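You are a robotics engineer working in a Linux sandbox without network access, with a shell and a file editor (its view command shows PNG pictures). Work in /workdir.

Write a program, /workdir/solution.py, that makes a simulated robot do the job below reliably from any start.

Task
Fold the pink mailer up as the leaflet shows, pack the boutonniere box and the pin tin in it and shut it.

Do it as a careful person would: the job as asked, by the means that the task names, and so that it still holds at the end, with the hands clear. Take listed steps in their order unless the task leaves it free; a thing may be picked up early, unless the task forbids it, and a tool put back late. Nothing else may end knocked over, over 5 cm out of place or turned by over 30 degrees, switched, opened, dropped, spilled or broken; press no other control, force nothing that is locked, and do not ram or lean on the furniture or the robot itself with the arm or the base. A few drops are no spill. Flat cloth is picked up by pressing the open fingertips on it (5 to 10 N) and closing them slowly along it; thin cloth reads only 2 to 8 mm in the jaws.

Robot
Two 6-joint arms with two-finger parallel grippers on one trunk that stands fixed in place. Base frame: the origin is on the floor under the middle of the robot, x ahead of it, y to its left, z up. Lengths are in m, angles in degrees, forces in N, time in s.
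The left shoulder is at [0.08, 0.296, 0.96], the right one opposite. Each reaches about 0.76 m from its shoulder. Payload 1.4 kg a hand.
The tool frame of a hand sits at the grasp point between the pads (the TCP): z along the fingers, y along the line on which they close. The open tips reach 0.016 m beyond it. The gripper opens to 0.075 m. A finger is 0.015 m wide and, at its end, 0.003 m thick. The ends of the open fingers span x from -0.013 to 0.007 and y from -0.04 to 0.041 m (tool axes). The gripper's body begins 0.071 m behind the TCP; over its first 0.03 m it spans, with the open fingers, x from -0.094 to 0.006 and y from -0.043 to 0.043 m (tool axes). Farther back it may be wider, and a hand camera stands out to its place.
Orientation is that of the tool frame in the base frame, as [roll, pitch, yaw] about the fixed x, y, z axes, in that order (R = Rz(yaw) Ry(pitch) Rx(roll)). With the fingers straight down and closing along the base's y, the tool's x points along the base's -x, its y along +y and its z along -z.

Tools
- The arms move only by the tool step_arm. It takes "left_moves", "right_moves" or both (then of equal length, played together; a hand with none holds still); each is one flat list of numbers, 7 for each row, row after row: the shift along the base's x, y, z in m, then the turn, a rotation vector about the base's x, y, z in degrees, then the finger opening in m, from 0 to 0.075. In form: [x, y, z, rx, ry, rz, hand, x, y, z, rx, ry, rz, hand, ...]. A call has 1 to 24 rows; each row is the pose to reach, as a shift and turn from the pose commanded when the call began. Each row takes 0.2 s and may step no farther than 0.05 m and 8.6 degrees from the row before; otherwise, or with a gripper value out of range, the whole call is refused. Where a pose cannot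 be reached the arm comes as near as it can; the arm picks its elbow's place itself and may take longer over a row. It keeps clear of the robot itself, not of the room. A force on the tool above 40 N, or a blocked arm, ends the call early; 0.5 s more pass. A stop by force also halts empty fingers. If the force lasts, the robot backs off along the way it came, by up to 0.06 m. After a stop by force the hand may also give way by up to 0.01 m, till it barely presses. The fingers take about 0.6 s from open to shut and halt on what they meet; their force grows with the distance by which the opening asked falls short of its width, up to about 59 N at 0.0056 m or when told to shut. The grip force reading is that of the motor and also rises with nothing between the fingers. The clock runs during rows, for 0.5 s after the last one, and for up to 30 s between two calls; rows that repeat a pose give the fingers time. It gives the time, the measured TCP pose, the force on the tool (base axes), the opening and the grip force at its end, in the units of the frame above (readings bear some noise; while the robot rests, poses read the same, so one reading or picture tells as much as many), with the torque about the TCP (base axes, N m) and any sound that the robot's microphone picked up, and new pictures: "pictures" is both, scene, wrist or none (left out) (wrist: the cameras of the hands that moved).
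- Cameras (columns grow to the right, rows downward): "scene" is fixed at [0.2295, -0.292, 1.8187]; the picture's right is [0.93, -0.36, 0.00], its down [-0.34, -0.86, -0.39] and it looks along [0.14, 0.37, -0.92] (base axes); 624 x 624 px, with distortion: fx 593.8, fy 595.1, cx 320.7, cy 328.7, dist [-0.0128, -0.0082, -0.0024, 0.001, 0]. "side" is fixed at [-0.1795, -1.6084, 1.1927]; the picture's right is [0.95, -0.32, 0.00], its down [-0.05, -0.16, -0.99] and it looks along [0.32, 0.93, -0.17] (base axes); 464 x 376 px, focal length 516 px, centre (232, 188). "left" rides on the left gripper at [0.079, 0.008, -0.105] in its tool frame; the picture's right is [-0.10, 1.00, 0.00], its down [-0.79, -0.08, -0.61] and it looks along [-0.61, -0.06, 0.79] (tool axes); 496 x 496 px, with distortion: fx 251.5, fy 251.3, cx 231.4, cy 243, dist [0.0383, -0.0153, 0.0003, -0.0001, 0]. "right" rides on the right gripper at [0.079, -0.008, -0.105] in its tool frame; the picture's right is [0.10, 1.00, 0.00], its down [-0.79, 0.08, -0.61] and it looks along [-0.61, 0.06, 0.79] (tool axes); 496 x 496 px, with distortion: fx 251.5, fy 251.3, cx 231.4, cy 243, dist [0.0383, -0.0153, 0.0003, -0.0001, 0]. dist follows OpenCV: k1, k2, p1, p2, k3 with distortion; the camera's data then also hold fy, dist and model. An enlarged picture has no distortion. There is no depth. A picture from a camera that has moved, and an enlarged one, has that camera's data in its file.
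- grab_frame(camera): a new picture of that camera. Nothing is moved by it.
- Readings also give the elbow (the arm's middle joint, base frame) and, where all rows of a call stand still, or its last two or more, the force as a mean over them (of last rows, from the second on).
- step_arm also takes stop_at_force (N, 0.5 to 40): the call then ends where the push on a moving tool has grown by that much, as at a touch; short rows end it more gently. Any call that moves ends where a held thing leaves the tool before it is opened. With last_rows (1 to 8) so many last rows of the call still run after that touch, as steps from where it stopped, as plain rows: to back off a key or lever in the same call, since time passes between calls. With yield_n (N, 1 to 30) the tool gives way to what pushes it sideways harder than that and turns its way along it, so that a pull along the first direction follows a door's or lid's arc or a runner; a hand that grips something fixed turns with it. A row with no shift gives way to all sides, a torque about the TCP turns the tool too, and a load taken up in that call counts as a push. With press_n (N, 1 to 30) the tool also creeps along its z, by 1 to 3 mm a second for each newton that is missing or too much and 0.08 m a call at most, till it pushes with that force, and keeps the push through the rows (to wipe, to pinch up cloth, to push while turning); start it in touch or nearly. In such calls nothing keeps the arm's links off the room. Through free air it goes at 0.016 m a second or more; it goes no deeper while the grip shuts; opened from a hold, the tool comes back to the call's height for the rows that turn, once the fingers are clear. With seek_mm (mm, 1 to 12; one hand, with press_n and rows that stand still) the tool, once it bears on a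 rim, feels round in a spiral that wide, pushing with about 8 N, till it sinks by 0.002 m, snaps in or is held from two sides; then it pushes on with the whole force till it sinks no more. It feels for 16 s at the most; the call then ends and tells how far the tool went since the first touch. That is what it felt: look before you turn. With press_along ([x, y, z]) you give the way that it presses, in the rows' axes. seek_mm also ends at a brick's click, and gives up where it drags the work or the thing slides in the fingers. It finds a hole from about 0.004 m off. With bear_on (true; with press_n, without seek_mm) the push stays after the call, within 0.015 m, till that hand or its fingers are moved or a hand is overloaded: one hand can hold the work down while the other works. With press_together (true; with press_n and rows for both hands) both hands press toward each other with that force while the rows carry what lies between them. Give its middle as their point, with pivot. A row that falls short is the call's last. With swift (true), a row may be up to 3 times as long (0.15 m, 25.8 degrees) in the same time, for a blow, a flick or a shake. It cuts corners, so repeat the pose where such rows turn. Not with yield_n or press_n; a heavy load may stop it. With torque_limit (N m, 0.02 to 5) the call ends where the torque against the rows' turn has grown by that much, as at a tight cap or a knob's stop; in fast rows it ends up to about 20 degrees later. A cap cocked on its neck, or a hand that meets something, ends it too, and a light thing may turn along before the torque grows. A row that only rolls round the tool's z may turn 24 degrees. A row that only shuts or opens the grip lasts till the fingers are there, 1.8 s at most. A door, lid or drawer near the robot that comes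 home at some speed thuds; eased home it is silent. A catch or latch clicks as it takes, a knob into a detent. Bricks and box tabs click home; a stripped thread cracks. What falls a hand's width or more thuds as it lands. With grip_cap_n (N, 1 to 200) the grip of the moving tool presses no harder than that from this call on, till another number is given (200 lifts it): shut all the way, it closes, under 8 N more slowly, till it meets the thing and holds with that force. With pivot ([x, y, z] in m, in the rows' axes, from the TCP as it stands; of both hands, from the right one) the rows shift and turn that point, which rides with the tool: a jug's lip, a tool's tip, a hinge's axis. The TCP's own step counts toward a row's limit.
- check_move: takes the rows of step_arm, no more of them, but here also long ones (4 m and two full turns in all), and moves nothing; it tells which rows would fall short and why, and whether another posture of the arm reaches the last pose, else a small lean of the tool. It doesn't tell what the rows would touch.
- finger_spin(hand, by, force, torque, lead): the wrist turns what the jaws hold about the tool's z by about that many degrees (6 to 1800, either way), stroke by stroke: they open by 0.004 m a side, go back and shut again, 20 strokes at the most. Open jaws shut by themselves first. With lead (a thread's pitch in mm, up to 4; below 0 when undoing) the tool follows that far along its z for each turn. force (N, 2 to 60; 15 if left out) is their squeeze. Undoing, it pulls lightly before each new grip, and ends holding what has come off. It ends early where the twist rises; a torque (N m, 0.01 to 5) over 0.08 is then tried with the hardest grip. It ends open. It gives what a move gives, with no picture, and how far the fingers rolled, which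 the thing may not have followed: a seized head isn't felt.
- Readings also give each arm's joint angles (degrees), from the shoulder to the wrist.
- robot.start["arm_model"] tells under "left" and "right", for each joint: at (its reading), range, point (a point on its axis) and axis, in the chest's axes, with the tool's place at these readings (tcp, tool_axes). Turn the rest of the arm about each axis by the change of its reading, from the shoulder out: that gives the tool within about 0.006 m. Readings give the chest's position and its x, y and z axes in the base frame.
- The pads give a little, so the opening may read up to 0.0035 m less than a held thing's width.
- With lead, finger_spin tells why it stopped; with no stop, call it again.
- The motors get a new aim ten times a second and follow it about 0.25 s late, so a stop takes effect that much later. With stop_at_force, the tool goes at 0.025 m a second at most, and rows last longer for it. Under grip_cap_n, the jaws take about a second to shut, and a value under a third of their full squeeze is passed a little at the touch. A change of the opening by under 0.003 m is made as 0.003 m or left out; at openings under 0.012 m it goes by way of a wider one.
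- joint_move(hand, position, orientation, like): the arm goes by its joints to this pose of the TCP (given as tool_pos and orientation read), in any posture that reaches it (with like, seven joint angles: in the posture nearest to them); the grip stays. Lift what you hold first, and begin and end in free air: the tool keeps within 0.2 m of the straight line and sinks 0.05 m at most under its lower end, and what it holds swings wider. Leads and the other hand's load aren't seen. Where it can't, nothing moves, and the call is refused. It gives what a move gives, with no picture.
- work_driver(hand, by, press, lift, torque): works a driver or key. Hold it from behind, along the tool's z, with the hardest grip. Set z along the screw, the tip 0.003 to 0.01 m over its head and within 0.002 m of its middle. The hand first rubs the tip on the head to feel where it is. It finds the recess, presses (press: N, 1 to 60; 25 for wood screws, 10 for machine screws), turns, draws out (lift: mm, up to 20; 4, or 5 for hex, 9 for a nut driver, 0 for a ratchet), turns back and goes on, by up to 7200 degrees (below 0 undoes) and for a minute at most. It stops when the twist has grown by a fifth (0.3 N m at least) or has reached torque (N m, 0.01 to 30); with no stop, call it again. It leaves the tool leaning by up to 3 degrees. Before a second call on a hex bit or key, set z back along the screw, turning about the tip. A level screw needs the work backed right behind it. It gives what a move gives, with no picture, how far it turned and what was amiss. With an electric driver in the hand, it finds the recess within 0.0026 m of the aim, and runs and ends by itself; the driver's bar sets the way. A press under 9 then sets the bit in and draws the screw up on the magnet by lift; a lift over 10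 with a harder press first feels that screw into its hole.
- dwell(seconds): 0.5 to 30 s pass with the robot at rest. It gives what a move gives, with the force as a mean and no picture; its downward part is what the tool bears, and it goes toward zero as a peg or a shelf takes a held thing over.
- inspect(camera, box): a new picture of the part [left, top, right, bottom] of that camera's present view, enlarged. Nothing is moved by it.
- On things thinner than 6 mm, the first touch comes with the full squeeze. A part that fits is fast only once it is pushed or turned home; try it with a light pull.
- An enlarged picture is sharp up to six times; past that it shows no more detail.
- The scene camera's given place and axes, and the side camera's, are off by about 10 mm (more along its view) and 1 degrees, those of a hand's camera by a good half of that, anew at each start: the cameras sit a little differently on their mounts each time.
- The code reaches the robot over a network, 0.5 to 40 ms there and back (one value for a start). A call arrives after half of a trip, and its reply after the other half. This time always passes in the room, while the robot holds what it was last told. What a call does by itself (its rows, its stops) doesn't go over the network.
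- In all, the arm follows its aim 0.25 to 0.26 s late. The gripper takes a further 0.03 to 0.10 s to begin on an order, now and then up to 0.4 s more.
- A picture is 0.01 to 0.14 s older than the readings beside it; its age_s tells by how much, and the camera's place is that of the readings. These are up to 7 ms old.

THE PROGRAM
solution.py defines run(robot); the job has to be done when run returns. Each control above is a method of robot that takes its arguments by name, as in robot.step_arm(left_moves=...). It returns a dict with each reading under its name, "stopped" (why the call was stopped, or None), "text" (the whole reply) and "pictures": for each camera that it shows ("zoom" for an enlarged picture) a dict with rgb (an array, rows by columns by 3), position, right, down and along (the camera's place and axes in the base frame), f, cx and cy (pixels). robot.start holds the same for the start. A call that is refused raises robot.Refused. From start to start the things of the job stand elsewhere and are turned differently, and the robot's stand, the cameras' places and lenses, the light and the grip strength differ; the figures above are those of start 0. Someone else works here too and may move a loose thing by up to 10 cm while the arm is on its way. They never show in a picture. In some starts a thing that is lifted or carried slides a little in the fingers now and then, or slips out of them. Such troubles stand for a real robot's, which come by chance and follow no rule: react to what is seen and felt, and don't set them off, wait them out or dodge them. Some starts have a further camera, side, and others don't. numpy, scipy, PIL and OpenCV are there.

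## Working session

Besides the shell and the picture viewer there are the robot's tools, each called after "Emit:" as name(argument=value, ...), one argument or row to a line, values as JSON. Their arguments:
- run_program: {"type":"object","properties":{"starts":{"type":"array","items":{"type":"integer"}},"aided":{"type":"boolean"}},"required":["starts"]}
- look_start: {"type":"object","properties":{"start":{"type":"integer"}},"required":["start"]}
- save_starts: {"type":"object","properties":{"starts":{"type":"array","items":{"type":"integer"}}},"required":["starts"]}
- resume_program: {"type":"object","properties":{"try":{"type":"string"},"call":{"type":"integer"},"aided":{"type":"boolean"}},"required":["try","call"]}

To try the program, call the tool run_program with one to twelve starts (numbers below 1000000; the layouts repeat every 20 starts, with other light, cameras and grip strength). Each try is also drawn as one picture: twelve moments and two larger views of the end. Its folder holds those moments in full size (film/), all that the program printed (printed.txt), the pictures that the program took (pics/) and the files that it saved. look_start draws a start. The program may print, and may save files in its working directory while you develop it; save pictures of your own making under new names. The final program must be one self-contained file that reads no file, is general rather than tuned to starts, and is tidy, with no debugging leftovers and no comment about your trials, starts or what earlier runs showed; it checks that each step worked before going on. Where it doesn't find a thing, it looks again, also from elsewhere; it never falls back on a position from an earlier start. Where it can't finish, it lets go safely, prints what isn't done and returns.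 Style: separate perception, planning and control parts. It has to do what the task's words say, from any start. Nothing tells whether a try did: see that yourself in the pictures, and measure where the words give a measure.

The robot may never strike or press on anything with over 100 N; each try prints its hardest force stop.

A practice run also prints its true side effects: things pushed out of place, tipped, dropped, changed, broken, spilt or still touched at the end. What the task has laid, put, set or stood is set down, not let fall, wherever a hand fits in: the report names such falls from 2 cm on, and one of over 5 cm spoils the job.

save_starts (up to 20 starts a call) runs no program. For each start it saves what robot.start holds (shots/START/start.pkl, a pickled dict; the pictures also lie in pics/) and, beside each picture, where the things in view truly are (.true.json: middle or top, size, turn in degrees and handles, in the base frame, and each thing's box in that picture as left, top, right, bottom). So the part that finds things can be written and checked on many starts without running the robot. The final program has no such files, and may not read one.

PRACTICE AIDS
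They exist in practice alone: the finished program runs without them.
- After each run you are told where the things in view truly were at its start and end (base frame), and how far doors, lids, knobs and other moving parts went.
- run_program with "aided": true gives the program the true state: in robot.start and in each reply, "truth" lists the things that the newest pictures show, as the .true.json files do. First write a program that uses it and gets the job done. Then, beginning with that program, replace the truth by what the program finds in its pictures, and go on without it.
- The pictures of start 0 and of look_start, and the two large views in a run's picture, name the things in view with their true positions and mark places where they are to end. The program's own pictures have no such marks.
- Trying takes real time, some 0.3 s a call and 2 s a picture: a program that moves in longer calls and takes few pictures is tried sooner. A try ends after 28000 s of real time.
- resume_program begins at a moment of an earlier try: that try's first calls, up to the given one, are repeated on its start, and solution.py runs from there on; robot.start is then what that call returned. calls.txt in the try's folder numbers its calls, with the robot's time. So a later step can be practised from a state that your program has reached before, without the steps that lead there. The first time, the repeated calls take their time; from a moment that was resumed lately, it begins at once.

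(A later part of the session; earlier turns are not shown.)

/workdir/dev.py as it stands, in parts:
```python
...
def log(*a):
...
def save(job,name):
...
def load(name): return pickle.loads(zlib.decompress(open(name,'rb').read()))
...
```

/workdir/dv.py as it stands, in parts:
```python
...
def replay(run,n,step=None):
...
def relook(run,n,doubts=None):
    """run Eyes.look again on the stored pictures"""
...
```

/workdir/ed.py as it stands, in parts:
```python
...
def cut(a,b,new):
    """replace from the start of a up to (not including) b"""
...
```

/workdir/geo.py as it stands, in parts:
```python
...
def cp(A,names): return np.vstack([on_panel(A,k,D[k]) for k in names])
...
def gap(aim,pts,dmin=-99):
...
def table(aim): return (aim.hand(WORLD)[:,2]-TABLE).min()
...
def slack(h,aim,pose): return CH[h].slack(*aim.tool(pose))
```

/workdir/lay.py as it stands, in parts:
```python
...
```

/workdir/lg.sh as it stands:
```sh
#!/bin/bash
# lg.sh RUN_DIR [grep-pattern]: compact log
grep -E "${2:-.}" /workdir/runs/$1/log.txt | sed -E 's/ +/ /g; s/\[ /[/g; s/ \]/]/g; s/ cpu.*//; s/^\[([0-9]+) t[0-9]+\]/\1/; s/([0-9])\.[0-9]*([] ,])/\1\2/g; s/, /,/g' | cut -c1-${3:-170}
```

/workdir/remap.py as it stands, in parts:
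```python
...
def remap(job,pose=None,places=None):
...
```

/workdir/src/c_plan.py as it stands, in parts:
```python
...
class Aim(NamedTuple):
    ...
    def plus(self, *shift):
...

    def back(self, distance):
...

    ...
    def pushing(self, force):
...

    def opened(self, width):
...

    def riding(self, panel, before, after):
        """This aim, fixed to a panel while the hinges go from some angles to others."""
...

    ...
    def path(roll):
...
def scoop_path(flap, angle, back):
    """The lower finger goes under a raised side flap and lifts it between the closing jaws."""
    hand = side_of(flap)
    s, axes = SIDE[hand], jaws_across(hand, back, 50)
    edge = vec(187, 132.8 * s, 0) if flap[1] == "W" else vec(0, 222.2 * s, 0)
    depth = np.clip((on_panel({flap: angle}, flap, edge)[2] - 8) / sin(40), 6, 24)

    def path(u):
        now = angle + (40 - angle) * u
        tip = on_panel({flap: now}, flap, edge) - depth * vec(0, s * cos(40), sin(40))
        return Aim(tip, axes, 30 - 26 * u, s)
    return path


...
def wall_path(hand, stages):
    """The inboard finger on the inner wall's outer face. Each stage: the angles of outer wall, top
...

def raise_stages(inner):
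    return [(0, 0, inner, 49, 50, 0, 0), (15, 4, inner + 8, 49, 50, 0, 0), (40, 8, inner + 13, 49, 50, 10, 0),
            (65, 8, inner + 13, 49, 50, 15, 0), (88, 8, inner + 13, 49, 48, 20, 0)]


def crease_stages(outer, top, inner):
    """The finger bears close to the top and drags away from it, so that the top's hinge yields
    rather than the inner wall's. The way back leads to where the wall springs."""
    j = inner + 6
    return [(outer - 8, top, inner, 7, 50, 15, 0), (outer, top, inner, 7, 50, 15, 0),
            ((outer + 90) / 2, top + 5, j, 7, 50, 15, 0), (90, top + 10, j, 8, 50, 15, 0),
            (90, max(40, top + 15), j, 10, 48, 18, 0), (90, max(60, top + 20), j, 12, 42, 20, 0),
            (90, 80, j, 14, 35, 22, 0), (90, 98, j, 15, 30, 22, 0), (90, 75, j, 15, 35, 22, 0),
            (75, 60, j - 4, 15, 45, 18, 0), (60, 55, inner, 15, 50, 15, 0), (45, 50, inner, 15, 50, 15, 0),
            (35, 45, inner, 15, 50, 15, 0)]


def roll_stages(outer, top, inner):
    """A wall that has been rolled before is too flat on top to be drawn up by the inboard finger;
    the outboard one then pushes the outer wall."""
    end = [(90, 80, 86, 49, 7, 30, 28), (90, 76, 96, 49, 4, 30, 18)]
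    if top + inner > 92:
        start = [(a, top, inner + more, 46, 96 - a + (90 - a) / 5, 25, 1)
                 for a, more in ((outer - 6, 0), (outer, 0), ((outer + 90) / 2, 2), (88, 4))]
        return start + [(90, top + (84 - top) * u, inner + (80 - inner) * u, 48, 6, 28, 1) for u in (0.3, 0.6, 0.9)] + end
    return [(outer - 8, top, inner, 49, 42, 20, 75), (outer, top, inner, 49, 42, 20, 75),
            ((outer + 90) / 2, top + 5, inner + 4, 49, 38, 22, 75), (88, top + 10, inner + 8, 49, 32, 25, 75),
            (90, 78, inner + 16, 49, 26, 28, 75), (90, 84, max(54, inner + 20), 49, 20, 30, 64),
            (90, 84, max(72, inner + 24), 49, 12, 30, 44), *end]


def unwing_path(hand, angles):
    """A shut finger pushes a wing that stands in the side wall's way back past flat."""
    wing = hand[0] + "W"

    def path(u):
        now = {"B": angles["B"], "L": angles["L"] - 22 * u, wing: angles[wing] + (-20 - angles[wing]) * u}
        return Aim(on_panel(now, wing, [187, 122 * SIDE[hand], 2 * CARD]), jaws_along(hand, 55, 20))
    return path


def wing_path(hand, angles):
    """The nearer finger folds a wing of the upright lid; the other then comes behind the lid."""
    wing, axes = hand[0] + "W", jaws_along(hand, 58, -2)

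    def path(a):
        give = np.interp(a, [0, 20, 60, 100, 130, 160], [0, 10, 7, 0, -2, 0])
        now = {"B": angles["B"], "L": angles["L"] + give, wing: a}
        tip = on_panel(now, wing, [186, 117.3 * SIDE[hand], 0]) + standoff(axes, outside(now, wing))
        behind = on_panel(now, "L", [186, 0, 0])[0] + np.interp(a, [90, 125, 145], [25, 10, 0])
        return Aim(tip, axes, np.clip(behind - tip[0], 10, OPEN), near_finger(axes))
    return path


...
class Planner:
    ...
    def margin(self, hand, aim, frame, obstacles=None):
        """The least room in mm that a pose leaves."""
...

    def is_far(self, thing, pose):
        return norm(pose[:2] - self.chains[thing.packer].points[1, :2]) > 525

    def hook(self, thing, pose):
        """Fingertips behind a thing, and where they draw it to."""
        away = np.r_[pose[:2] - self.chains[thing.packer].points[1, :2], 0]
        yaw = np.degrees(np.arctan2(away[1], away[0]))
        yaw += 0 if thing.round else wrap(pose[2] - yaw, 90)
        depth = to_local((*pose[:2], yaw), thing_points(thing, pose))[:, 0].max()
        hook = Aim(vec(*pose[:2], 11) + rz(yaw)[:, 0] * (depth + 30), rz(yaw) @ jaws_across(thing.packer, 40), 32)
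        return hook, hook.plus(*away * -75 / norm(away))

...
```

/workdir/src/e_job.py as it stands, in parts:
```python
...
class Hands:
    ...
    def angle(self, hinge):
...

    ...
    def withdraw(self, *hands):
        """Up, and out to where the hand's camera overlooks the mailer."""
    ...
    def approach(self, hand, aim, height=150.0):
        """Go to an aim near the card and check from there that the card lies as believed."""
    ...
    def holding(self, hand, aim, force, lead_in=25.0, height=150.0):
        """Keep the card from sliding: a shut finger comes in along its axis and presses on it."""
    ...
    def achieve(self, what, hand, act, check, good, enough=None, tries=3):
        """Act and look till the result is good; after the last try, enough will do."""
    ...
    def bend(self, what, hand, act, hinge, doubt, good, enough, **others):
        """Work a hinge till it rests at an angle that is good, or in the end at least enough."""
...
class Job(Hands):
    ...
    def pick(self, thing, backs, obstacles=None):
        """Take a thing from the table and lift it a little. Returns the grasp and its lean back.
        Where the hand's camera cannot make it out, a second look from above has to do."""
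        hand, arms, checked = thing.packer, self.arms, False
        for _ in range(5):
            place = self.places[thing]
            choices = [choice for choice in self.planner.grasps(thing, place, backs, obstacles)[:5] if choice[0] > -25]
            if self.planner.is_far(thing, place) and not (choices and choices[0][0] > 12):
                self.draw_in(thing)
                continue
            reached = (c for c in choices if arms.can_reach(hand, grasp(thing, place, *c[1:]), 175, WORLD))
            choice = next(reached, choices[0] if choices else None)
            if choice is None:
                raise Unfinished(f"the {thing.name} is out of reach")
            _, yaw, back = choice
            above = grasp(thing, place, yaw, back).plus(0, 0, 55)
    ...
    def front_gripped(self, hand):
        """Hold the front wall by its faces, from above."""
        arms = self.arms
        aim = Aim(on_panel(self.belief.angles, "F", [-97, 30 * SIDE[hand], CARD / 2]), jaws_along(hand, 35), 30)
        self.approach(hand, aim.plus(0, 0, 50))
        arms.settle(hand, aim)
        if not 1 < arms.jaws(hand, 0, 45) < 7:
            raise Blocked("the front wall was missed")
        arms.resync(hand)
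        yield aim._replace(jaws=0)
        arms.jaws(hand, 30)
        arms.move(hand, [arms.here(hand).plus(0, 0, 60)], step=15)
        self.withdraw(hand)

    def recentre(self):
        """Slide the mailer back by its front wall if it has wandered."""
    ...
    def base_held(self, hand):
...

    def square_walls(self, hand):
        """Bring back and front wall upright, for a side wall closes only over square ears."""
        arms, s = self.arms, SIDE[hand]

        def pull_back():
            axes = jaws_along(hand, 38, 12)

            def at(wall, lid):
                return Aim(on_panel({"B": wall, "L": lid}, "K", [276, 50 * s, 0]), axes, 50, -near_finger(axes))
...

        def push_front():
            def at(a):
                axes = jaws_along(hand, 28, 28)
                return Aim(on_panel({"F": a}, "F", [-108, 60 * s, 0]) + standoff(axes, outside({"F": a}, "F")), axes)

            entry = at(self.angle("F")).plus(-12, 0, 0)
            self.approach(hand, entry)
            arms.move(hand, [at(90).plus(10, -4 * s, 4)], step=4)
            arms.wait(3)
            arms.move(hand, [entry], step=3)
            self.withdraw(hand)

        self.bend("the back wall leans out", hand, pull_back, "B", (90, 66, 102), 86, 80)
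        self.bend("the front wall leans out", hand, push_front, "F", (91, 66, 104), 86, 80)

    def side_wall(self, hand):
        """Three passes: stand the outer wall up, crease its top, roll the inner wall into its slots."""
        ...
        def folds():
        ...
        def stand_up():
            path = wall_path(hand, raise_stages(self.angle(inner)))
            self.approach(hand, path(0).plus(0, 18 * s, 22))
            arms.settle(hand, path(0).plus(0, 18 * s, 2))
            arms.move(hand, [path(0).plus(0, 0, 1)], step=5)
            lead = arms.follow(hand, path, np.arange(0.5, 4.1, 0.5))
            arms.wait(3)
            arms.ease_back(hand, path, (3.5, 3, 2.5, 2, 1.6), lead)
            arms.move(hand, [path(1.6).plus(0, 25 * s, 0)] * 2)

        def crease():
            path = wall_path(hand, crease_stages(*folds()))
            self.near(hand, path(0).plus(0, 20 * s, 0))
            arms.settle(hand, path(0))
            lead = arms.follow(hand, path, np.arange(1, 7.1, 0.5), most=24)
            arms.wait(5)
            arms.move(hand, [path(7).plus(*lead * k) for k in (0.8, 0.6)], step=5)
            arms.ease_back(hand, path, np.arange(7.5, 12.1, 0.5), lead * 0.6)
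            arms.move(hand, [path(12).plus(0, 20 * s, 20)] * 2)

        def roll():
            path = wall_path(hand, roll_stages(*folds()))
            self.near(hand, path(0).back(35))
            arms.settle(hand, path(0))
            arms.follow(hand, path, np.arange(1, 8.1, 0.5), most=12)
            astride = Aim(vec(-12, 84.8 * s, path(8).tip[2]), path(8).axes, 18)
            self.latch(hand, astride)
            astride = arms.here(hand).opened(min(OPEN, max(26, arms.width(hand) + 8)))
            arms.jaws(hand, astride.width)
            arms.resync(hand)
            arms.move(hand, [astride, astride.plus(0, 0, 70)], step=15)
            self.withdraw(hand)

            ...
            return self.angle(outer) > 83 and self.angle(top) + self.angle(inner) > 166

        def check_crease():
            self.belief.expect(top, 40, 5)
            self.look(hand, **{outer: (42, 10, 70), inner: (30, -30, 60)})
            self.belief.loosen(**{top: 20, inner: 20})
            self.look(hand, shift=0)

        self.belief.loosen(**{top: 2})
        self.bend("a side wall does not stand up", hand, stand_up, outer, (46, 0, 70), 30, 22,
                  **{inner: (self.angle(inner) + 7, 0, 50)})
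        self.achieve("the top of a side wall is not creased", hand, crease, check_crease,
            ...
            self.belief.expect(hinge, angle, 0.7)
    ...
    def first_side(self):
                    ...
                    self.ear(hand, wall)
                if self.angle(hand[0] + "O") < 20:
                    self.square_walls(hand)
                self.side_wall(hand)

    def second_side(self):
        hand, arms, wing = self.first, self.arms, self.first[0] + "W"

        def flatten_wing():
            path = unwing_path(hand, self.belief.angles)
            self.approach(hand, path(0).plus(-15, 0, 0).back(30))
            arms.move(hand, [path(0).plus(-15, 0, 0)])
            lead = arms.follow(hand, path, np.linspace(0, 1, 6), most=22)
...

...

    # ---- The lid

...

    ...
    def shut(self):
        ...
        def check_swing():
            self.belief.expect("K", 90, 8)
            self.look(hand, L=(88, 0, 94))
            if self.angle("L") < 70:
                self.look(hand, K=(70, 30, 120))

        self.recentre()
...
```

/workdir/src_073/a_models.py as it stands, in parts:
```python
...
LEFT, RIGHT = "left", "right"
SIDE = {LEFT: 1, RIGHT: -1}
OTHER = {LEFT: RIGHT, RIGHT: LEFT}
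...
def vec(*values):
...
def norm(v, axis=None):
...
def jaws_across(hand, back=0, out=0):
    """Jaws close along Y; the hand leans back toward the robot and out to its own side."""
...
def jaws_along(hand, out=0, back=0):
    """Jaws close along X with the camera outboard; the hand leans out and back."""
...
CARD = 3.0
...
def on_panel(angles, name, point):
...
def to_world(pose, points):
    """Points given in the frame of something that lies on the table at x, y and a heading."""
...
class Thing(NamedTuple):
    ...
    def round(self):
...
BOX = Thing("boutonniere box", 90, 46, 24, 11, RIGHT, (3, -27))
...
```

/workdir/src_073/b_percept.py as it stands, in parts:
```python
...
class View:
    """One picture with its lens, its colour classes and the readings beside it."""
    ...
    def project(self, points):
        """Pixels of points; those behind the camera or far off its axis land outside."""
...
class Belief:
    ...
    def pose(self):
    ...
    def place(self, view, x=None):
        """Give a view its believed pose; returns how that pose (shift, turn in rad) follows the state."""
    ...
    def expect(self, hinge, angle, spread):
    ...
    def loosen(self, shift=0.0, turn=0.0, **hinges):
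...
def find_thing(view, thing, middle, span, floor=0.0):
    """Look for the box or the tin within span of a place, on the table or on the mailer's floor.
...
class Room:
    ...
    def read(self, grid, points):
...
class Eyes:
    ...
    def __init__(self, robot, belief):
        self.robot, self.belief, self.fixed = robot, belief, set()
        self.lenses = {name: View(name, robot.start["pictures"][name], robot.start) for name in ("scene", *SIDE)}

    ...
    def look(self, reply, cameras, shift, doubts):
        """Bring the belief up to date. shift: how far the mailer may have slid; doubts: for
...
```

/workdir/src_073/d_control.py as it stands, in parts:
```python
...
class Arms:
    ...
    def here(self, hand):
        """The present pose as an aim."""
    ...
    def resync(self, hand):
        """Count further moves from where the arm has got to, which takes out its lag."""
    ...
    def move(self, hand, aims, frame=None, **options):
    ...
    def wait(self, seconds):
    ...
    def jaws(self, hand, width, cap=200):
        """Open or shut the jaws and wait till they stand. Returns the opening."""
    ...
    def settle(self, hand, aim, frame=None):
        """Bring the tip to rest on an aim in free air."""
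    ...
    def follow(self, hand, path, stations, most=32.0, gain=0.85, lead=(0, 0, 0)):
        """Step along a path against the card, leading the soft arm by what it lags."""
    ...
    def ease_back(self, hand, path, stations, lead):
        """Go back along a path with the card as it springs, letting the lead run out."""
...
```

View /workdir/v/a.png

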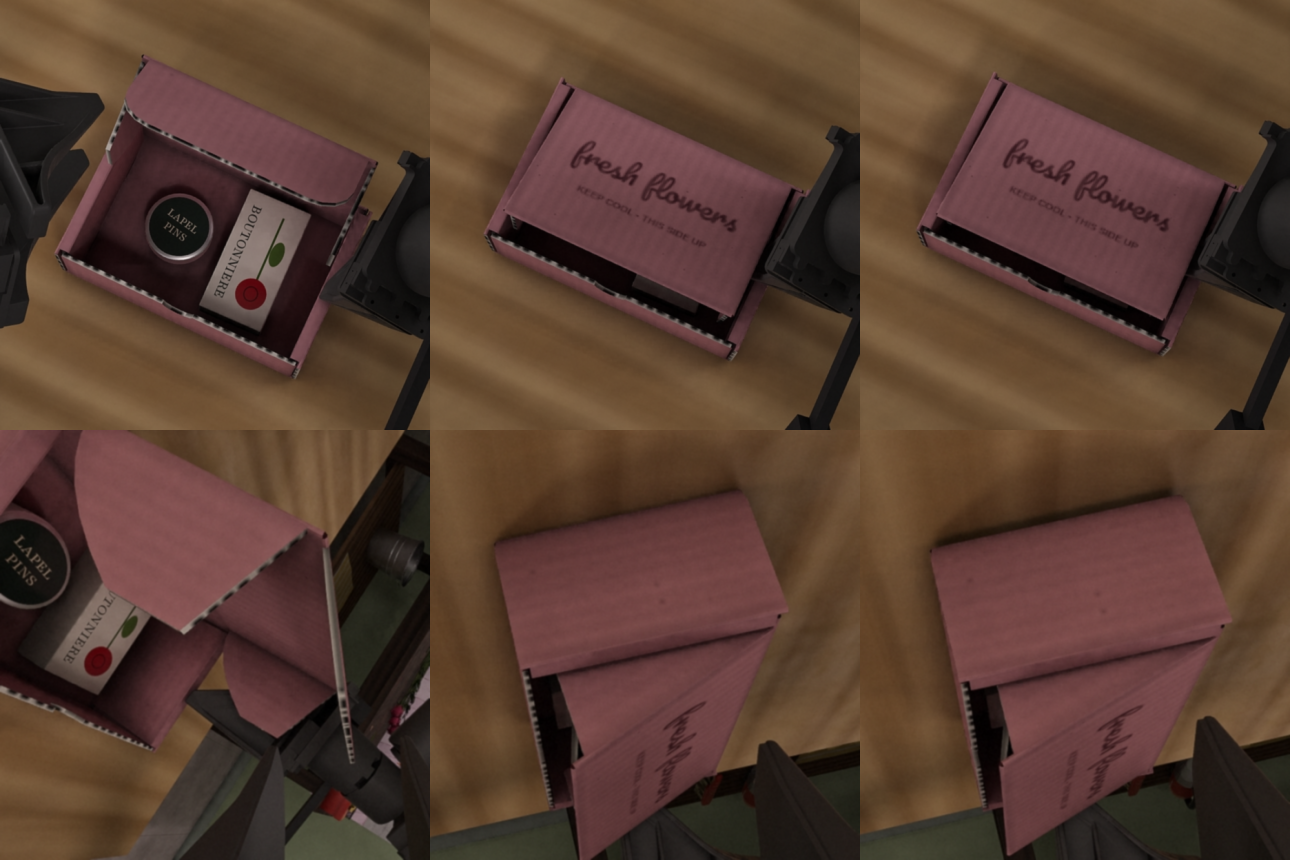

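```bash
cd /workdir; python3 - <<'E'
import sys,re; sys.path.insert(0,'/workdir')
from dv import *
ims=[]
for s in (21,27,28,37,38):
    L=open(f'runs/073_start{s}/log.txt').read()
    n=int(re.findall(r'\[(\d+) t\d+\] look shut sl',L)[0]); print(s,re.findall(r'touch shut>holding r.*',L), re.findall(r'follow shut.*',L), re.findall(r'look shut>check_swing.*?( L=\S+ K=\S+).*?(lW=\S+).*?(rW=\S+)',L))
    d,job,b,V=replay(f'073_start{s}',n); b.x=d['post'][0]; v=V[0]; b.place(v)
    g=np.mgrid[30:-40:-.2,-60:-120:-.2]; P=to_world(b.pose,np.c_[g[0].ravel(),g[1].ravel(),np.full(g[0].size,68.)]); uv=v.project(P).astype(np.float32).reshape(*g[0].shape,2)
    im=cv2.remap(v.rgb.astype(np.uint8),uv[...,0],uv[...,1],cv2.INTER_CUBIC); im=np.clip(im*1.8,0,255).astype(np.uint8)
    for y in (78.8,89.8): im[::6,int((y-60)*5)]=(0,255,0)
    ims.append(im)
Image.fromarray(np.hstack(ims)).save('v/a.png')
E
```

```text
21 ['touch shut>holding r [ -5.  -85.   69.4] tip [ -5.5 -83.4  69.3] F [-0.5, -2.4, 7.8]'] ['follow shut>swing l aim [-49.3  -5.   68.6] tip [-42.5  -6.1  75.2] lead [-1.  -2.3  1.5] F [-0.4, -0.3, 5.6]', 'follow shut>swing l aim [-26.1  -5.   70.8] tip [ -3.5 -15.7  90.3] lead [-5.7  2.6 -4.9] F [-2.4, 8.0, 20.9]'] [(' L=85(65!) K=90(128!)', 'lW=70(92!)', 'rW=91(96)'), (' L=88(70!) K=88(127!)', 'lW=69(92!)', 'rW=76(96!)')]
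27 ['touch shut>holding r [ -5.  -85.   69.4] tip [ -6.4 -85.   68.9] F [-0.7, -1.4, 5.2]'] ['follow shut>swing l aim [-49.3  -5.   68.6] tip [-51.1  -2.   64.9] lead [ 8.3 -4.7 10.2] F [-3.0, 1.6, 5.7]', 'follow shut>swing l aim [-26.1  -5.   70.8] tip [-25.6  -3.8  70.1] lead [ 2.5 -5.6  5.1] F [0.3, 0.7, 4.0]'] [(' L=88(91) K=90(88)', 'lW=93', 'rW=93')]
28 ['touch shut>holding r [ -5.  -85.   69.4] tip [ -7.4 -83.8  68.8] F [-2.0, -1.6, 5.7]'] ['follow shut>swing l aim [-49.3  -5.   68.6] tip [-49.9  -3.   67.1] lead [ 8.9 -4.5  9.8] F [-2.4, -0.3, 4.2]', 'follow shut>swing l aim [-26.1  -5.   70.8] tip [-25.9  -4.6  71.4] lead [ 4.1 -4.8  2.9] F [0.8, 0.1, 2.7]'] [(' L=88(90) K=90', 'lW=93', 'rW=92')]
37 ['touch shut>holding r [ -5.  -85.   69.4] tip [ -6.9 -84.9  68.7] F [-0.7, -1.6, 5.3]'] ['follow shut>swing l aim [-49.3  -5.   68.6] tip [-50.7  -2.4  65.6] lead [ 7.5 -5.4 10.5] F [-1.5, 0.3, 3.6]', 'follow shut>swing l aim [-26.1  -5.   70.8] tip [-25.4  -4.1  71.2] lead [ 2.1 -6.6  4. ] F [0.2, -1.2, 3.4]'] [(' L=88(91) K=89', 'lW=93', 'rW=91')]
38 ['touch shut>holding r [ -5.  -85.   69.4] tip [ -4.5 -82.7  68.5] F [-0.1, -1.3, 6.1]'] ['follow shut>swing l aim [-49.3  -5.   68.6] tip [-48.7  -3.1  67. ] lead [ 8.6 -5.3  9.3] F [-0.2, -0.2, 3.7]', 'follow shut>swing l aim [-26.1  -5.   70.8] tip [-25.3  -4.2  71.4] lead [ 3.8 -4.9  2.2] F [-1.7, 1.0, 1.9]'] [(' L=88 K=90', 'lW=92', 'rW=93')]
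```

View /workdir/v/a.png

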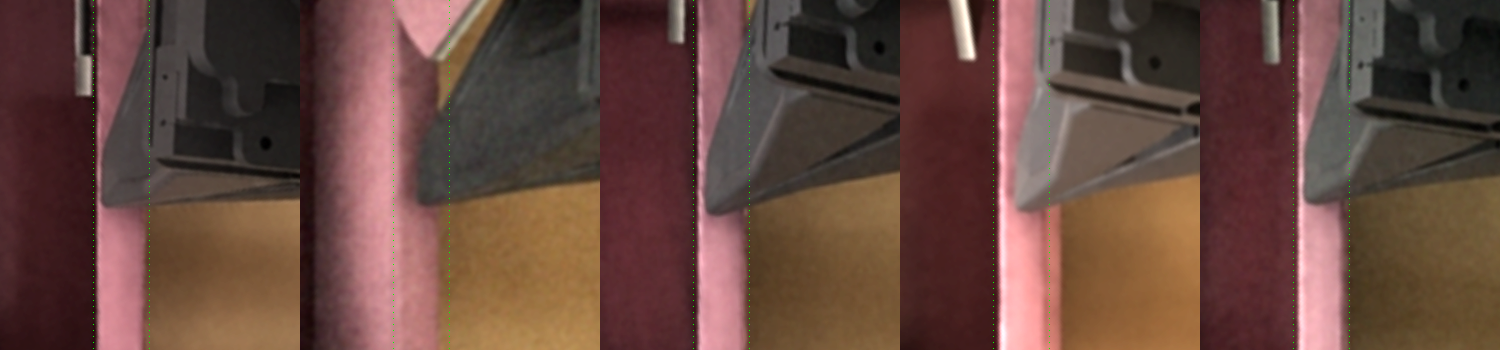

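```bash
cd /workdir; python3 - <<'E'
import sys,re; sys.path.insert(0,'/workdir')
from dv import *
ims=[]
for n in (951,992,1004):
    d,job,b,V=replay('073_start21',n); b.x=d['post'][0]; v=V[0]; b.place(v); print(b.pose, d['reply']['right_tool_pos'], d['reply']['right_wrist_force'])
    g=np.mgrid[30:-40:-.2,-60:-120:-.2]; P=to_world(b.pose,np.c_[g[0].ravel(),g[1].ravel(),np.full(g[0].size,68.)]); uv=v.project(P).astype(np.float32).reshape(*g[0].shape,2)
    im=cv2.remap(v.rgb.astype(np.uint8),uv[...,0],uv[...,1],cv2.INTER_CUBIC); im=np.clip(im*1.8,0,255).astype(np.uint8)
    for y in (78.8,89.8): im[::6,int((y-60)*5)]=(0,255,0)
    ims.append(im)
import glob
fs=sorted(glob.glob('runs/073_start25/pics/*right.png')); print([f.split('/')[-1] for f in fs[:12]])
for f in fs[7:9]: ims.append(cv2.resize(np.array(Image.open(f).convert('RGB')),(350,350)))
Image.fromarray(np.hstack(ims)).save('v/a.png')
E
sed -n '/^def find_thing/,/^class Room/p' src/b_percept.py; ./lg.sh 073_start21 'draw_in|find.*(pin|bou)' 130; ./lg.sh 070_start1 'draw_in' 130
```

```text
[436.1  -3.   -0.9] [0.4287, -0.0938, 0.8088] [1.4, -4.3, 21.6]
[434.6  -2.9  -0.4] [0.4291, -0.0923, 0.8036] [0.6, 1.9, 18.5]
[434.8  -4.4  -0.5] [0.4292, -0.0933, 0.8037] [0.2, 0.2, 19.7]
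['000_right.png', '005_right.png', '006_right.png', '008_right.png', '009_right.png', '011_right.png', '012_right.png', '023_right.png', '027_right.png', '099_right.png', '181_right.png', '210_right.png']
def find_thing(view, thing, middle, span, floor=0.0):
    """Look for the box or the tin within span of a place, on the table or on the mailer's floor.
    Returns its x, y and yaw, or None."""
    cell, half = 2.0, 17 if thing.round else 33
    xs, ys = (np.arange(c - r - half * cell, c + r + half * cell, cell) for c, r in zip(middle, span))
    white, warm, light, ground = (
        view.from_above(image, xs, ys, TABLE + floor + thing.height)
        for image in (view.white, view.warm, view.light, view.pink if floor else view.wood))
    grid, best = np.moveaxis(np.mgrid[-half:half + 1, -half:half + 1], 0, -1) * cell, (0.0, None)

    def mean(image, mask):
        return cv2.matchTemplate(image, (mask / mask.sum()).astype(np.float32), cv2.TM_CCORR)

    def likeness(image, pattern):
        return cv2.matchTemplate(image, pattern.astype(np.float32), cv2.TM_CCOEFF_NORMED).clip(0, 1)

    for yaw in [0] if thing.round else range(-90, 90, 6):
        if thing.round:
            out = norm(grid, 2) - thing.width / 2
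            lid = likeness(light, np.interp(out, [-5, -2, 2], [0, 1.3, 0.8]))
            if view.hand:  # seen aslant, the dark lid may mirror the window
                lid = np.maximum(lid, likeness(warm, out > 0))
            match = np.sqrt(likeness(warm, out > 0) * lid) * (1 - mean(warm.clip(0, 1), out < -4))
        else:
            out = (np.abs(grid @ rz(yaw)[:2, :2]) - [thing.length / 2, thing.width / 2]).max(2)
            match = mean(white, out < -2) - mean(white, (out > 3) & (out < 12))
        match *= 0.3 + 0.7 * mean(ground, (out > 6) & (out < 16))
        _, score, _, (j, i) = cv2.minMaxLoc(match)
        if score > best[0]:
            best = (score, vec(xs[i + half], ys[j + half], yaw))
    need = 0.4 if view.hand or floor else 0.48 if thing.round else 0.6
    return fit_thing(view, thing, best[1], floor) if best[0] > need else None


def fit_thing(view, thing, pose, floor):
    """Refine a thing's place on the steps in brightness at its edges."""
    if thing.round:
        (outer, out), inner = thing.rim(), thing.rim(-3.5)[0]
        points, ways = np.vstack([outer, inner]) + thing.height * UP, np.vstack([out, -out])
    else:
        rim, out = thing.rim()
        seen = ((to_local(pose, view.position) - rim) * out).sum(1) > 60
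        points, ways = np.vstack([rim + thing.height * UP, rim[seen]]), np.vstack([out, out[seen]])
    for step in (3.0, 1.5, 0.5):
        tries = [pose + step * vec(i, j, k) for i in range(-3, 4) for j in range(-3, 4)
                 for k in ([0] if thing.round else (-1, 0, 1))]
        sides = [view.project(np.vstack([to_world(p, points + ways * d + floor * UP) for p in tries]))
                 for d in (-1 - step / 2, 1 + step / 2)]
        bright, dim = (sample(view.blue, uv) for uv in sides)
        pose = tries[(bright - dim).clip(-0.2, 0.8).reshape(len(tries), -1).sum(1).argmax()]
    return pose


class Room:
11 find survey bou None [644 -191 79] true [647 -196 -101 12]
11 find survey pin None [504 419 0] true [509 418 -42 9]
19 look park>pick>draw_in s [100] [409 28 37] d[-2 1 0]
20 find pick>draw_in>locate bou None [581 -204 78] true [584 -208 -102 12]
24 find position>park>pick bou right [581 -203 78] true [584 -208 -102 12]
79 find position bou None [563 -231 0] true [564 -238 180 12]
79 find position pin None None true [509 418 -42 9]
139 find position bou None [563 -231 0] true [564 -238 180 12]
139 find position pin None None true [509 418 -42 9]
779 find pack>pick bou right [564 -233 0] true [564 -238 180 12]
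800 find pack>pick pin left [501 422 0] true [509 418 -42 9]
22 look park>pick>draw_in s [99] [409 29 37] d[-2 2 0]
23 find pick>draw_in>locate bou None [586 -201 79] true [589 -207 -101 12]
```

View /workdir/v/a.png

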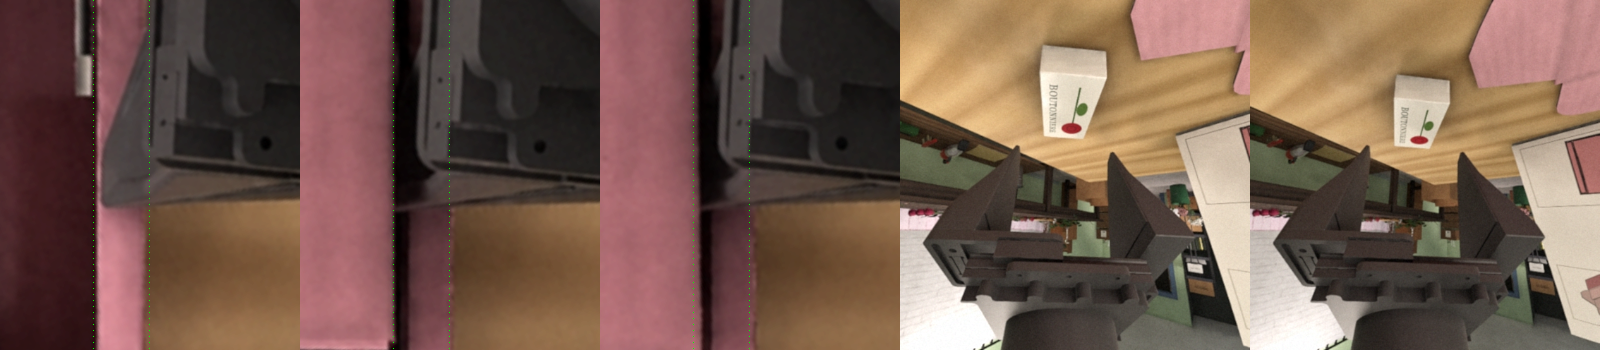

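```bash
cd /workdir; cat geo.py ed.py; cat t_tin.py | head -30; sed -n '/def _support/,/def see_fingertips/p' src/b_percept.py; sed -n 60,100p mock.py
```

```text
import sys; sys.path.insert(0,'/workdir')
from dev import *; import clear, itertools
def dense(k):
    poly=np.array(PANELS[k][3],float); Es=[]
    for a,b in zip(poly,np.roll(poly,-1,0)): Es+=list(np.linspace(a,b,int(norm(b-a)/2.5)+2))
    p=np.vstack([Es,face_points(k,6)[:,:2]]); return np.c_[p,np.full(len(p),1.5)]
D={k:dense(k) for k in NAMES}
def cp(A,names): return np.vstack([on_panel(A,k,D[k]) for k in names])
def blockgap(ch,q,pts):
    P,A=ch.forward(q)[2:]; a=A[4]*np.sign((P[4]-P[5])@A[4]); M=np.array([a,A[3],np.cross(a,A[3])]); d=np.abs((pts-P[4])@M.T-[23,0,0])-[33,29,31]
    return (norm(d.clip(0),1)+d.max(1).clip(None,0)).min()
def gap(aim,pts,dmin=-99):
    c=aim.tip-aim.axes@[0,aim.finger*aim.width/2,0]; P=(pts-c)@aim.axes; P=P[-P[:,2]>dmin]
    return clear.sdf(P,aim.width).min()-1.5 if len(P) else 99
def table(aim): return (aim.hand(WORLD)[:,2]-TABLE).min()
J=load('/workdir/runs/070_start5/ck5.z')[0]; CH=J.belief.chains
def slack(h,aim,pose): return CH[h].slack(*aim.tool(pose))
"""usage: from ed import rep"""
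import glob
def rep(old,new,n=1):
    hits=[(p,open(p).read()) for p in sorted(glob.glob('/workdir/src/*.py'))]; hits=[(p,s) for p,s in hits if old in s]
    c=sum(s.count(old) for _,s in hits); assert c==n or (n==0 and c>0),(c,old[:70])
    for p,s in hits: open(p,'w').write(s.replace(old,new))
def cut(a,b,new):
    """replace from the start of a up to (not including) b"""
    hits=[(p,open(p).read()) for p in sorted(glob.glob('/workdir/src/*.py'))]; hits=[(p,s) for p,s in hits if a in s]
    assert len(hits)==1 and hits[0][1].count(a)==1,(len(hits),a); p,s=hits[0]; i=s.index(a); j=s.index(b,i+len(a)) if b else len(s); open(p,'w').write(s[:i]+new+s[j:])
from dv import *
import b_percept as B
rep={'left_orientation':[0,0,0],'left_joint angles':[0]*7,'left_tool_pos':[0,0,0],'left_width':.075}
for f,c in [('runs/070_start5/pics/889_left',(287,394)),('runs/070_start6/pics/044_left',(477,454)),('runs/070_start12/pics/050_left',(462,402)),('runs/070_start12/pics/059_left',(462,402)),('runs/070_start4/pics/863_left',(562,340))]:
    p=json.load(open(f+'.json')); p['rgb']=np.array(Image.open(f+'.png').convert('RGB')); v=View('left',p,rep)
    print(f,find_thing(v,TIN,c,(60,60)),c, 'elsewhere',find_thing(v,TIN,(c[0]+10,c[1]-110),(45,45)),find_thing(v,TIN,(c[0]+110,c[1]),(45,45)),find_thing(v,TIN,(c[0],c[1]+110),(45,45)))
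    def _support(self, views, x, names):
        """How strongly the views show the named panels where the state x puts them."""
        frames, panels, support = self.frames(x), [NAMES.index(k) for k in names], 0.0
        faces = np.vstack([self.faces[i] @ frames[i][0].T + frames[i][1] for i in panels])
        for view in views:
            points, uv, normals, band, _ = self.outline.edges(frames, view, panels)
            if len(uv):
                reach = 1.5 + 2.2 * norm(view.pull(points, normals), 1)
                offsets, found = find_steps(view, uv, normals, band, reach)
                free = sample(view.robot, uv + normals * (band[:, None] + 4)) < 0.5
                support += (found * (1 - 0.6 * (offsets / reach) ** 2)).sum() - 0.3 * (free & ~found).sum()
            uv = view.project(faces)
            uv = uv[view.holds(uv)]
            if len(uv):
                support -= 1.5 * (sample(view.pink, uv) + sample(view.robot, uv) < 0.35).sum()
        return support

    def update(self, views, doubtful):
        """Take in views of the mailer. Each doubtful hinge is first tried at all the angles
        that it may have, so that the fit starts near the right one. Returns the views' shares."""
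        if doubtful:
            trial = self.clone()
            firm = [i for i, k in enumerate(NAMES) if not set(lineage(k)) & set(doubtful)]
            for view in views:
                trial.see(view, panels=firm)
            for view in views:
                trial.place(view)
            for hinge in sorted(doubtful, key=HINGES.index):
                index, (low, high) = 3 + HINGES.index(hinge), doubtful[hinge]
                names = [k for k in NAMES if [h for h in lineage(k) if h in doubtful][-1:] == [hinge]]
                angles, scores = np.arange(low, high + 1, 2.0), []
                for trial.x[index] in angles:
                    surprise = abs(trial.x[index] - self.x[index]) / self.spread(hinge)
                    scores.append(trial._support(views, trial.x, names) - 1.5 * min(surprise, 4))
                trial.x[index] = angles[np.argmax(scores)]
                self.expect(hinge, trial.x[index], 3)
        return [self.see(view) for view in views]

    def see_fingertips(self, views):
E.find_thing=lambda v,t,*a:M.job.places[t]
d0=Job.draw_in
def draw(s,t): d0(s,t); print('  draw',t.name); s.places[t][:2]-=[55,10]
Job.draw_in=draw
def touch(s,h,aim): s.move(h,[aim]); return aim
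Arms.touch=touch
for d in sys.argv[2:]:
    job=lay.job_of(int(d)); M=Mock(job); M.looks=0; job.arms.robot=job.eyes.robot=M; print('#',d,job.belief.pose,job.planner.home,*job.places.values())
    for i,(name,step) in list(enumerate(job.steps()))[1:int(sys.argv[1])+1]:
        t=time.time(); M.worst={}; M.stage=i
        try: job.do(step)
        except Unfinished as e: print('UNFINISHED',e); break
        if i==1: print(' ',job.first,job.belief.pose,*job.places.values(),f'cpu{time.time()-t:.0f}')
        for k,v in M.worst.items():
          if not(len(v)==1 and (re.search('push_front|front_wall>act',k) and 'hands' in v or min(v.values())[0]>=5)): print('  ',i,k,' '.join(f'{a}:{b}' for a,b in v.items()))
    print('  t',round(M.t),'calls',M.n,'pics',M.looks)
```

```bash
cd /workdir
python3 - <<'E'
from ed import *
# plan
cut('def raise_stages(inner):','def roll_stages(','''def raise_stages(inner):
    """The finger lifts the edge, then slides in along the face, so that the lowest hinge yields."""
    return [(0, 0, inner, 49, 50, 0, 0), (8, 3, inner + 13, 44, 50, 4, 0), (14, 6, inner + 17, 30, 50, 8, 0),
            (40, 8, inner + 14, 27, 50, 14, 0), (65, 8, inner + 12, 27, 50, 20, 0), (88, 8, inner + 12, 27, 48, 24, 0)]


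def crease_stages(outer, top, inner):
    """The finger bears close to the top, so that the top's hinge yields rather than the inner
    wall's, and ends lying across the ridge. The way back leads to where the wall springs."""
    j = inner + 6
    return [(outer - 8, top, inner, 7, 50, 15, 0), (outer, top, inner, 7, 50, 15, 0),
            ((outer + 90) / 2, top + 5, j, 7, 50, 18, 0), (90, top + 10, j, 8, 50, 22, 0),
            (90, max(40, top + 15), j, 10, 52, 22, 0), (90, max(60, top + 20), j, 12, 57, 22, 0),
            (90, 76, 29, 14, 64, 22, 0), (90, 86, 19, 15, 64, 22, 0), (90, 70, j - 4, 15, 60, 22, 0),
            (75, 60, j - 4, 15, 54, 18, 0), (60, 55, inner, 15, 50, 15, 0), (45, 50, inner, 15, 50, 15, 0),
            (35, 45, inner, 15, 50, 15, 0)]


''')
cut('def unwing_path(hand, angles):','def wing_path(','''def wing_grip(hand, wall, lid, wing):
    """Both pads flat on a wing of the upright lid."""
    name = hand[0] + "W"
    aim = Aim(on_panel({"B": 90}, name, [187, 110 * SIDE[hand], CARD / 2]), jaws_along(hand, 50))
    return aim.riding(name, {"B": 90}, {"B": wall, "L": lid, name: wing})


''')
# job
cut('    def square_walls(self, hand):','        def push_front():','''    def square_up(self, hand):
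        """A side wall closes only between upright walls, and only if the wing is out of its way."""
        arms, s, wing = self.arms, SIDE[hand], hand[0] + "W"

        def set_back():
            wall, lid, start = (self.angle(k) for k in ("B", "L", wing))
            self.approach(hand, wing_grip(hand, wall, lid, start).opened(36).back(55), 170)
            wall, lid, start = (self.angle(k) for k in ("B", "L", wing))
            arms.settle(hand, wing_grip(hand, wall, lid, start).opened(36))
            if 1 < arms.jaws(hand, 0, 30) < 7:
                arms.resync(hand)
                arms.move(hand, [wing_grip(hand, a, lid, b) for a, b in np.linspace((wall, start), (90, -30), 8)[1:]])
                arms.wait(4)
                arms.move(hand, [wing_grip(hand, 90.5, lid, b) for b in (-24, -18, -12)])
                arms.settle(hand, wing_grip(hand, 90.5, lid, -12))
            arms.jaws(hand, 30)
            arms.move(hand, [arms.here(hand).back(55)], step=12)
            self.withdraw(hand)

        def check_back():
            self.look(hand, **{} if "B" in self.eyes.fixed else {"B": (90, 66, 102)}, **{wing: (-9, -29, 35)})

''')
rep('''        self.bend("the back wall leans out", hand, pull_back, "B", (90, 66, 102), 86, 80)
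        self.bend("the front wall leans out", hand, push_front, "F", (91, 66, 104), 86, 80)
''','''        self.achieve("the back wall leans out, or a wing in", hand, set_back, check_back,
                     lambda: self.angle("B") > 86.5 and self.angle(wing) < -1,
                     lambda: self.angle("B") > 82 and self.angle(wing) < 8)
        self.bend("the front wall leans out", hand, push_front, "F", (88, 66, 104), 84.5, 80)
''')
rep('''            lead = arms.follow(hand, path, np.arange(0.5, 4.1, 0.5))
            arms.wait(3)
            arms.ease_back(hand, path, (3.5, 3, 2.5, 2, 1.6), lead)
            arms.move(hand, [path(1.6).plus(0, 25 * s, 0)] * 2)
''','''            lead = arms.follow(hand, path, [1, 1.5, *np.arange(2, 5.1, 0.5)], most=12)
            arms.wait(3)
            arms.ease_back(hand, path, (4.5, 4, 3.5, 3, 2.6), lead)
            arms.move(hand, [path(2.6).plus(0, 25 * s, 10)] * 2)
''')
rep('''        def crease():
            path = wall_path(hand, crease_stages(*folds()))
''','''        def crease():
            self.square_up(hand)
            path = wall_path(hand, crease_stages(*folds()))
''')
rep('''            lead = arms.follow(hand, path, np.arange(1, 7.1, 0.5), most=24)
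            arms.wait(5)
            arms.move(hand, [path(7).plus(*lead * k) for k in (0.8, 0.6)], step=5)
''','''            lead = arms.follow(hand, path, np.arange(1, 6.1, 0.5), most=20)
            ridge = path(7).plus(*lead * [1, 1, 0])
            arms.move(hand, [ridge.pushing((0, 0, -force)) for force in (8, 14, 20, 26)], step=6)
            arms.wait(8)
            arms.move(hand, [ridge.pushing((0, 0, -force)) for force in (20, 14, 8)], step=6)
''')
rep('''        def roll():
            path = wall_path''','''        def roll():
            self.square_up(hand)
            path = wall_path''')
rep('''        self.belief.loosen(**{top: 2})
''','''        self.square_up(hand)
        self.belief.loosen(**{top: 2})
''')
rep('''                if self.angle(hand[0] + "O") < 20:
                    self.square_walls(hand)
''','')
cut('    def second_side(self):','    # ---- The lid','''    def second_side(self):
        self.recentre()
        if self.first[0] + "O" not in self.eyes.fixed:
            with self.base_held(OTHER[self.first]):
                self.side_wall(self.first)

''')
rep('''        s = SIDE[hand]
        return self.holding(hand, Aim(vec(-5, 85 * s, 68), jaws_across(hand, 5, 28)), (0, -6 * s, -29), 35)''','''        return self.holding(hand, Aim(vec(-5, 87 * SIDE[hand], 68), jaws_across(hand, 5, 28)), (0, 0, -29), 35)''')
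rep('self.robot, self.belief, self.fixed = robot, belief, set()','self.robot, self.belief, self.fixed = robot, belief, {"L"}')
rep('''        arms = self.arms
        self.recentre()
        for hand, s in SIDE.items():
            wing''','''        arms = self.arms
        self.recentre()
        self.eyes.fixed.discard("L")
        for hand, s in SIDE.items():
            wing''')
rep('''            self.belief.expect("K", 90, 8)
            self.look(hand, L=(88, 0, 94))
            if self.angle("L") < 70:
                self.look(hand, K=(70, 30, 120))
''','''            self.belief.expect("K", 100, 8)
            self.look(hand, L=(88, 0, 94), K=(90, 30, 134))
''')
rep('''    for step in (3.0, 1.5, 0.5):''','''    for step in (3.0, 1.5, 0.5) if thing.round else (7.0, 3.0, 1.5, 0.5):''')
rep('''            if self.planner.is_far(thing, place) and not (choices and choices[0][0] > 12):''','''            if not (choices and choices[0][0] > 12) and self.planner.can_hook(thing, place):''')
cut('    def is_far(self, thing, pose):','    def hook(','''    def can_hook(self, thing, pose):
        far = norm(pose[:2] - self.chains[thing.packer].points[1, :2]) > 525
        return far and self.margin(thing.packer, self.hook(thing, pose)[0].plus(0, 0, 40), WORLD) > 0

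''')
E
cat > t_w.py <<'E'
from geo import *
import lay
for h in (RIGHT,LEFT):
    s=SIDE[h]; w=h[0]+'W'; A={'B':90.5,'F':87,w:-9,'lFE':92,'rFE':92,'lBE':92,'rBE':92}
    lid=cp(A,['L','K',w,'B']); home=vec(430,-5,0)
    for nm,st in (('raise',raise_stages(20)),('crease',crease_stages(42,2,24)),('roll',roll_stages(40,48,24))):
        p=wall_path(h,st); print(h,nm,[(int(gap(p(u),lid)),int(table(p(u))),int(slack(h,p(u),home))) for u in range(len(st))])
    print([ (int(slack(h,wing_grip(h,90,0,a),home)),int(slack(h,wing_grip(h,90,0,a).back(55),home))) for a in (30,0,-30)])
p=wall_path(RIGHT,raise_stages(20)); print([p(u).tip.round() for u in np.arange(0,5.1,.5)])
E
python3 t_w.py
cat > t_box.py <<'E'
from dv import *
import re
rep={'%s_%s'%(h,k):v for h in SIDE for k,v in {'orientation':[0,0,0],'joint angles':[0]*7,'tool_pos':[0,0,0],'width':.075}.items()}
import b_percept as B
for run in sorted(glob.glob('runs/07[03]_*')):
    for n,x,y,a,tx,ty in re.findall(r'\[(\d+) t\d+\] find \S*pick bou right \[ *(\S+) +(\S+) +(\S+) *\] true \[ *(\S+) +(\S+)',open(run+'/log.txt').read()):
        fs=[f for f in sorted(glob.glob(run+'/pics/*_right.json'))]; c=np.array([tx,ty],float); best=None
        f=min(fs,key=lambda f:abs(int(f.split('/')[-1].split('_')[0])-int(n)-5)+ 100*(norm(np.array(json.load(open(f))['position'][:2])*1000-c)>230))
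        p=json.load(open(f)); p['rgb']=np.array(Image.open(f[:-4]+'png').convert('RGB')); v=View('right',p,rep); r=find_thing(v,BOX,c,(50,50))
        print(run[5:],n,f.split('/')[-1][:4],'then',(np.array([x,y],float)-c).round(),'now',None if r is None else (r[:2]-c).round())
E
python3 t_box.py; python3 -c "
from dv import *
for n in (992,): relook('073_start21',n,dict(L=(88,0,94),K=(90,30,134)))
for s,n in ((27,0),(28,0),(37,0),(38,0)):
    import re
    n=int(re.findall(r'\[(\d+) t\d+\] look shut>check_swing',open(f'runs/073_start{s}/log.txt').read())[0]); relook(f'073_start{s}',n,dict(L=(88,0,94),K=(90,30,134)))
" | sed -E 's/(lFE|lBE|rFE|rBE|lO|rO|lT|rT|lI|rI)=-?[0-9]+(\([-0-9?!]+\))?( |$)//g'
```

```text
right raise [(114, 8, 77), (99, 36, 75), (86, 40, 75), (60, 72, 80), (48, 91, 90), (37, 94, 87)]
right crease [(71, 43, 80), (64, 52, 80), (47, 72, 87), (13, 78, 88), (7, 76, 87), (7, 71, 85), (11, 62, 78), (10, 60, 78), (6, 68, 84), (13, 75, 85), (26, 73, 86), (49, 66, 83), (60, 58, 81)]
right roll [(52, 38, 97), (49, 44, 96), (15, 47, 95), (1, 33, 96), (3, 12, 94), (4, 8, 94), (4, 11, 102), (4, 14, 108), (4, 15, 112)]
[(110, 103), (77, 57), (-97, -159)]
left raise [(114, 8, 76), (99, 36, 75), (86, 40, 76), (60, 72, 81), (48, 91, 92), (37, 94, 88)]
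left crease [(71, 43, 81), (64, 52, 82), (47, 72, 89), (13, 78, 89), (7, 76, 88), (7, 71, 86), (11, 62, 81), (10, 60, 81), (6, 68, 85), (13, 75, 87), (26, 73, 88), (49, 66, 84), (60, 58, 83)]
left roll [(52, 38, 96), (49, 44, 96), (15, 47, 95), (1, 33, 98), (3, 12, 96), (4, 8, 96), (4, 11, 105), (4, 14, 111), (4, 15, 115)]
[(111, 105), (78, 60), (-108, -156)]
[array([ -12., -211.,   10.]), array([ -12., -205.,   25.]), array([ -12., -195.,   39.]), array([ -12., -185.,   42.]), array([ -12., -177.,   43.]), array([ -12., -166.,   60.]), array([ -12., -150.,   75.]), array([ -12., -134.,   86.]), array([ -12., -115.,   94.]), array([-12., -96.,  98.]), array([-12., -76.,  97.])]
070_start0 18 022_ then [-4. 16.] now [4. 5.]
070_start1 27 032_ then [-2.  6.] now [ 4. 10.]
070_start12 18 022_ then [-5. -4.] now [ 2. 14.]
070_start14 18 022_ then [-2. -4.] now [11. -2.]
070_start14 823 865_ then [-4. -6.] now None
070_start17 18 022_ then [-1.  8.] now [-2. -6.]
070_start4 18 022_ then [4. 8.] now [7. 8.]
070_start4 782 838_ then [4. 9.] now [10.  0.]
070_start5 18 022_ then [11. 12.] now [ 0. -8.]
070_start5 808 864_ then [12. 12.] now [-2. -4.]
070_start6 18 022_ then [-2.  8.] now [-4. -2.]
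070_start6 780 836_ then [-2.  8.] now [-4. -2.]
070_start7 18 022_ then [8. 4.] now [ 4. -5.]
070_start8 19 023_ then [2. 8.] now [ -4. -14.]
073_start20 18 022_ then [-6. 16.] now [10.  4.]
073_start21 24 029_ then [-2.  4.] now [-2.  6.]
073_start21 779 835_ then [0. 4.] now [7. 4.]
073_start22 18 023_ then [-9. 16.] now [-1.  0.]
073_start25 18 023_ then [-10.  28.] now [ -1. -12.]
073_start25 22 027_ then [-6. 26.] now [-1. -9.]
073_start27 18 022_ then [6. 4.] now [ 2. -5.]
073_start27 763 820_ then [5. 4.] now [0. 0.]
073_start28 19 023_ then [0. 8.] now [-0. -2.]
073_start28 783 840_ then [ 0. 10.] now [ 0. -2.]
073_start32 18 022_ then [-4. -2.] now [4. 7.]
073_start32 31 038_ then [-3. -0.] now [ 3. 10.]
073_start37 28 037_ then [-0.  7.] now [-8.  6.]
073_start37 803 862_ then [-2. 13.] now [-7.  4.]
073_start38 18 022_ then [-10. -10.] now [ 0. 32.]
073_start38 22 027_ then [-10. -10.] now [-6.  8.]
073_start38 850 907_ then [-14. -15.] now [ 6. 18.]
073_start39 18 023_ then [ 2. 14.] now [-1. -2.]
992 [np.float64(0.61), np.float64(0.39), np.float64(0.95)] [434.6  -2.8  -0.4] d[-2.5  3.9  0.7] F=89 B=90 L=85(65!) K=90(128!) lW=70(92!) rW=91(96) 6.6s
985 [np.float64(0.75), np.float64(0.62)] [426.2  35.2   0. ] d[3.7 1.8 0.5] F=89 B=90 L=88(91) K=86(88) lW=93 rW=93 6.0s
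991 [np.float64(0.8), np.float64(0.52)] [433.4  -1.3  -0.8] d[-2.7  6.5  0.7] F=89 B=90 L=88(90) K=90 lW=93 rW=92 1.1s
1012 [np.float64(0.79), np.float64(0.53)] [436.7   0.8  -3. ] d[-6.7  8.8  1.3] F=89 B=90 L=92 K=85(89) lW=93 rW=91 1.3s
1061 [np.float64(0.78), np.float64(0.63)] [425.7  -6.8   0.2] d[ -6.  -11.6  -1.4] F=89 B=90 L=88 K=87(90) lW=92 rW=93 1.2s
```

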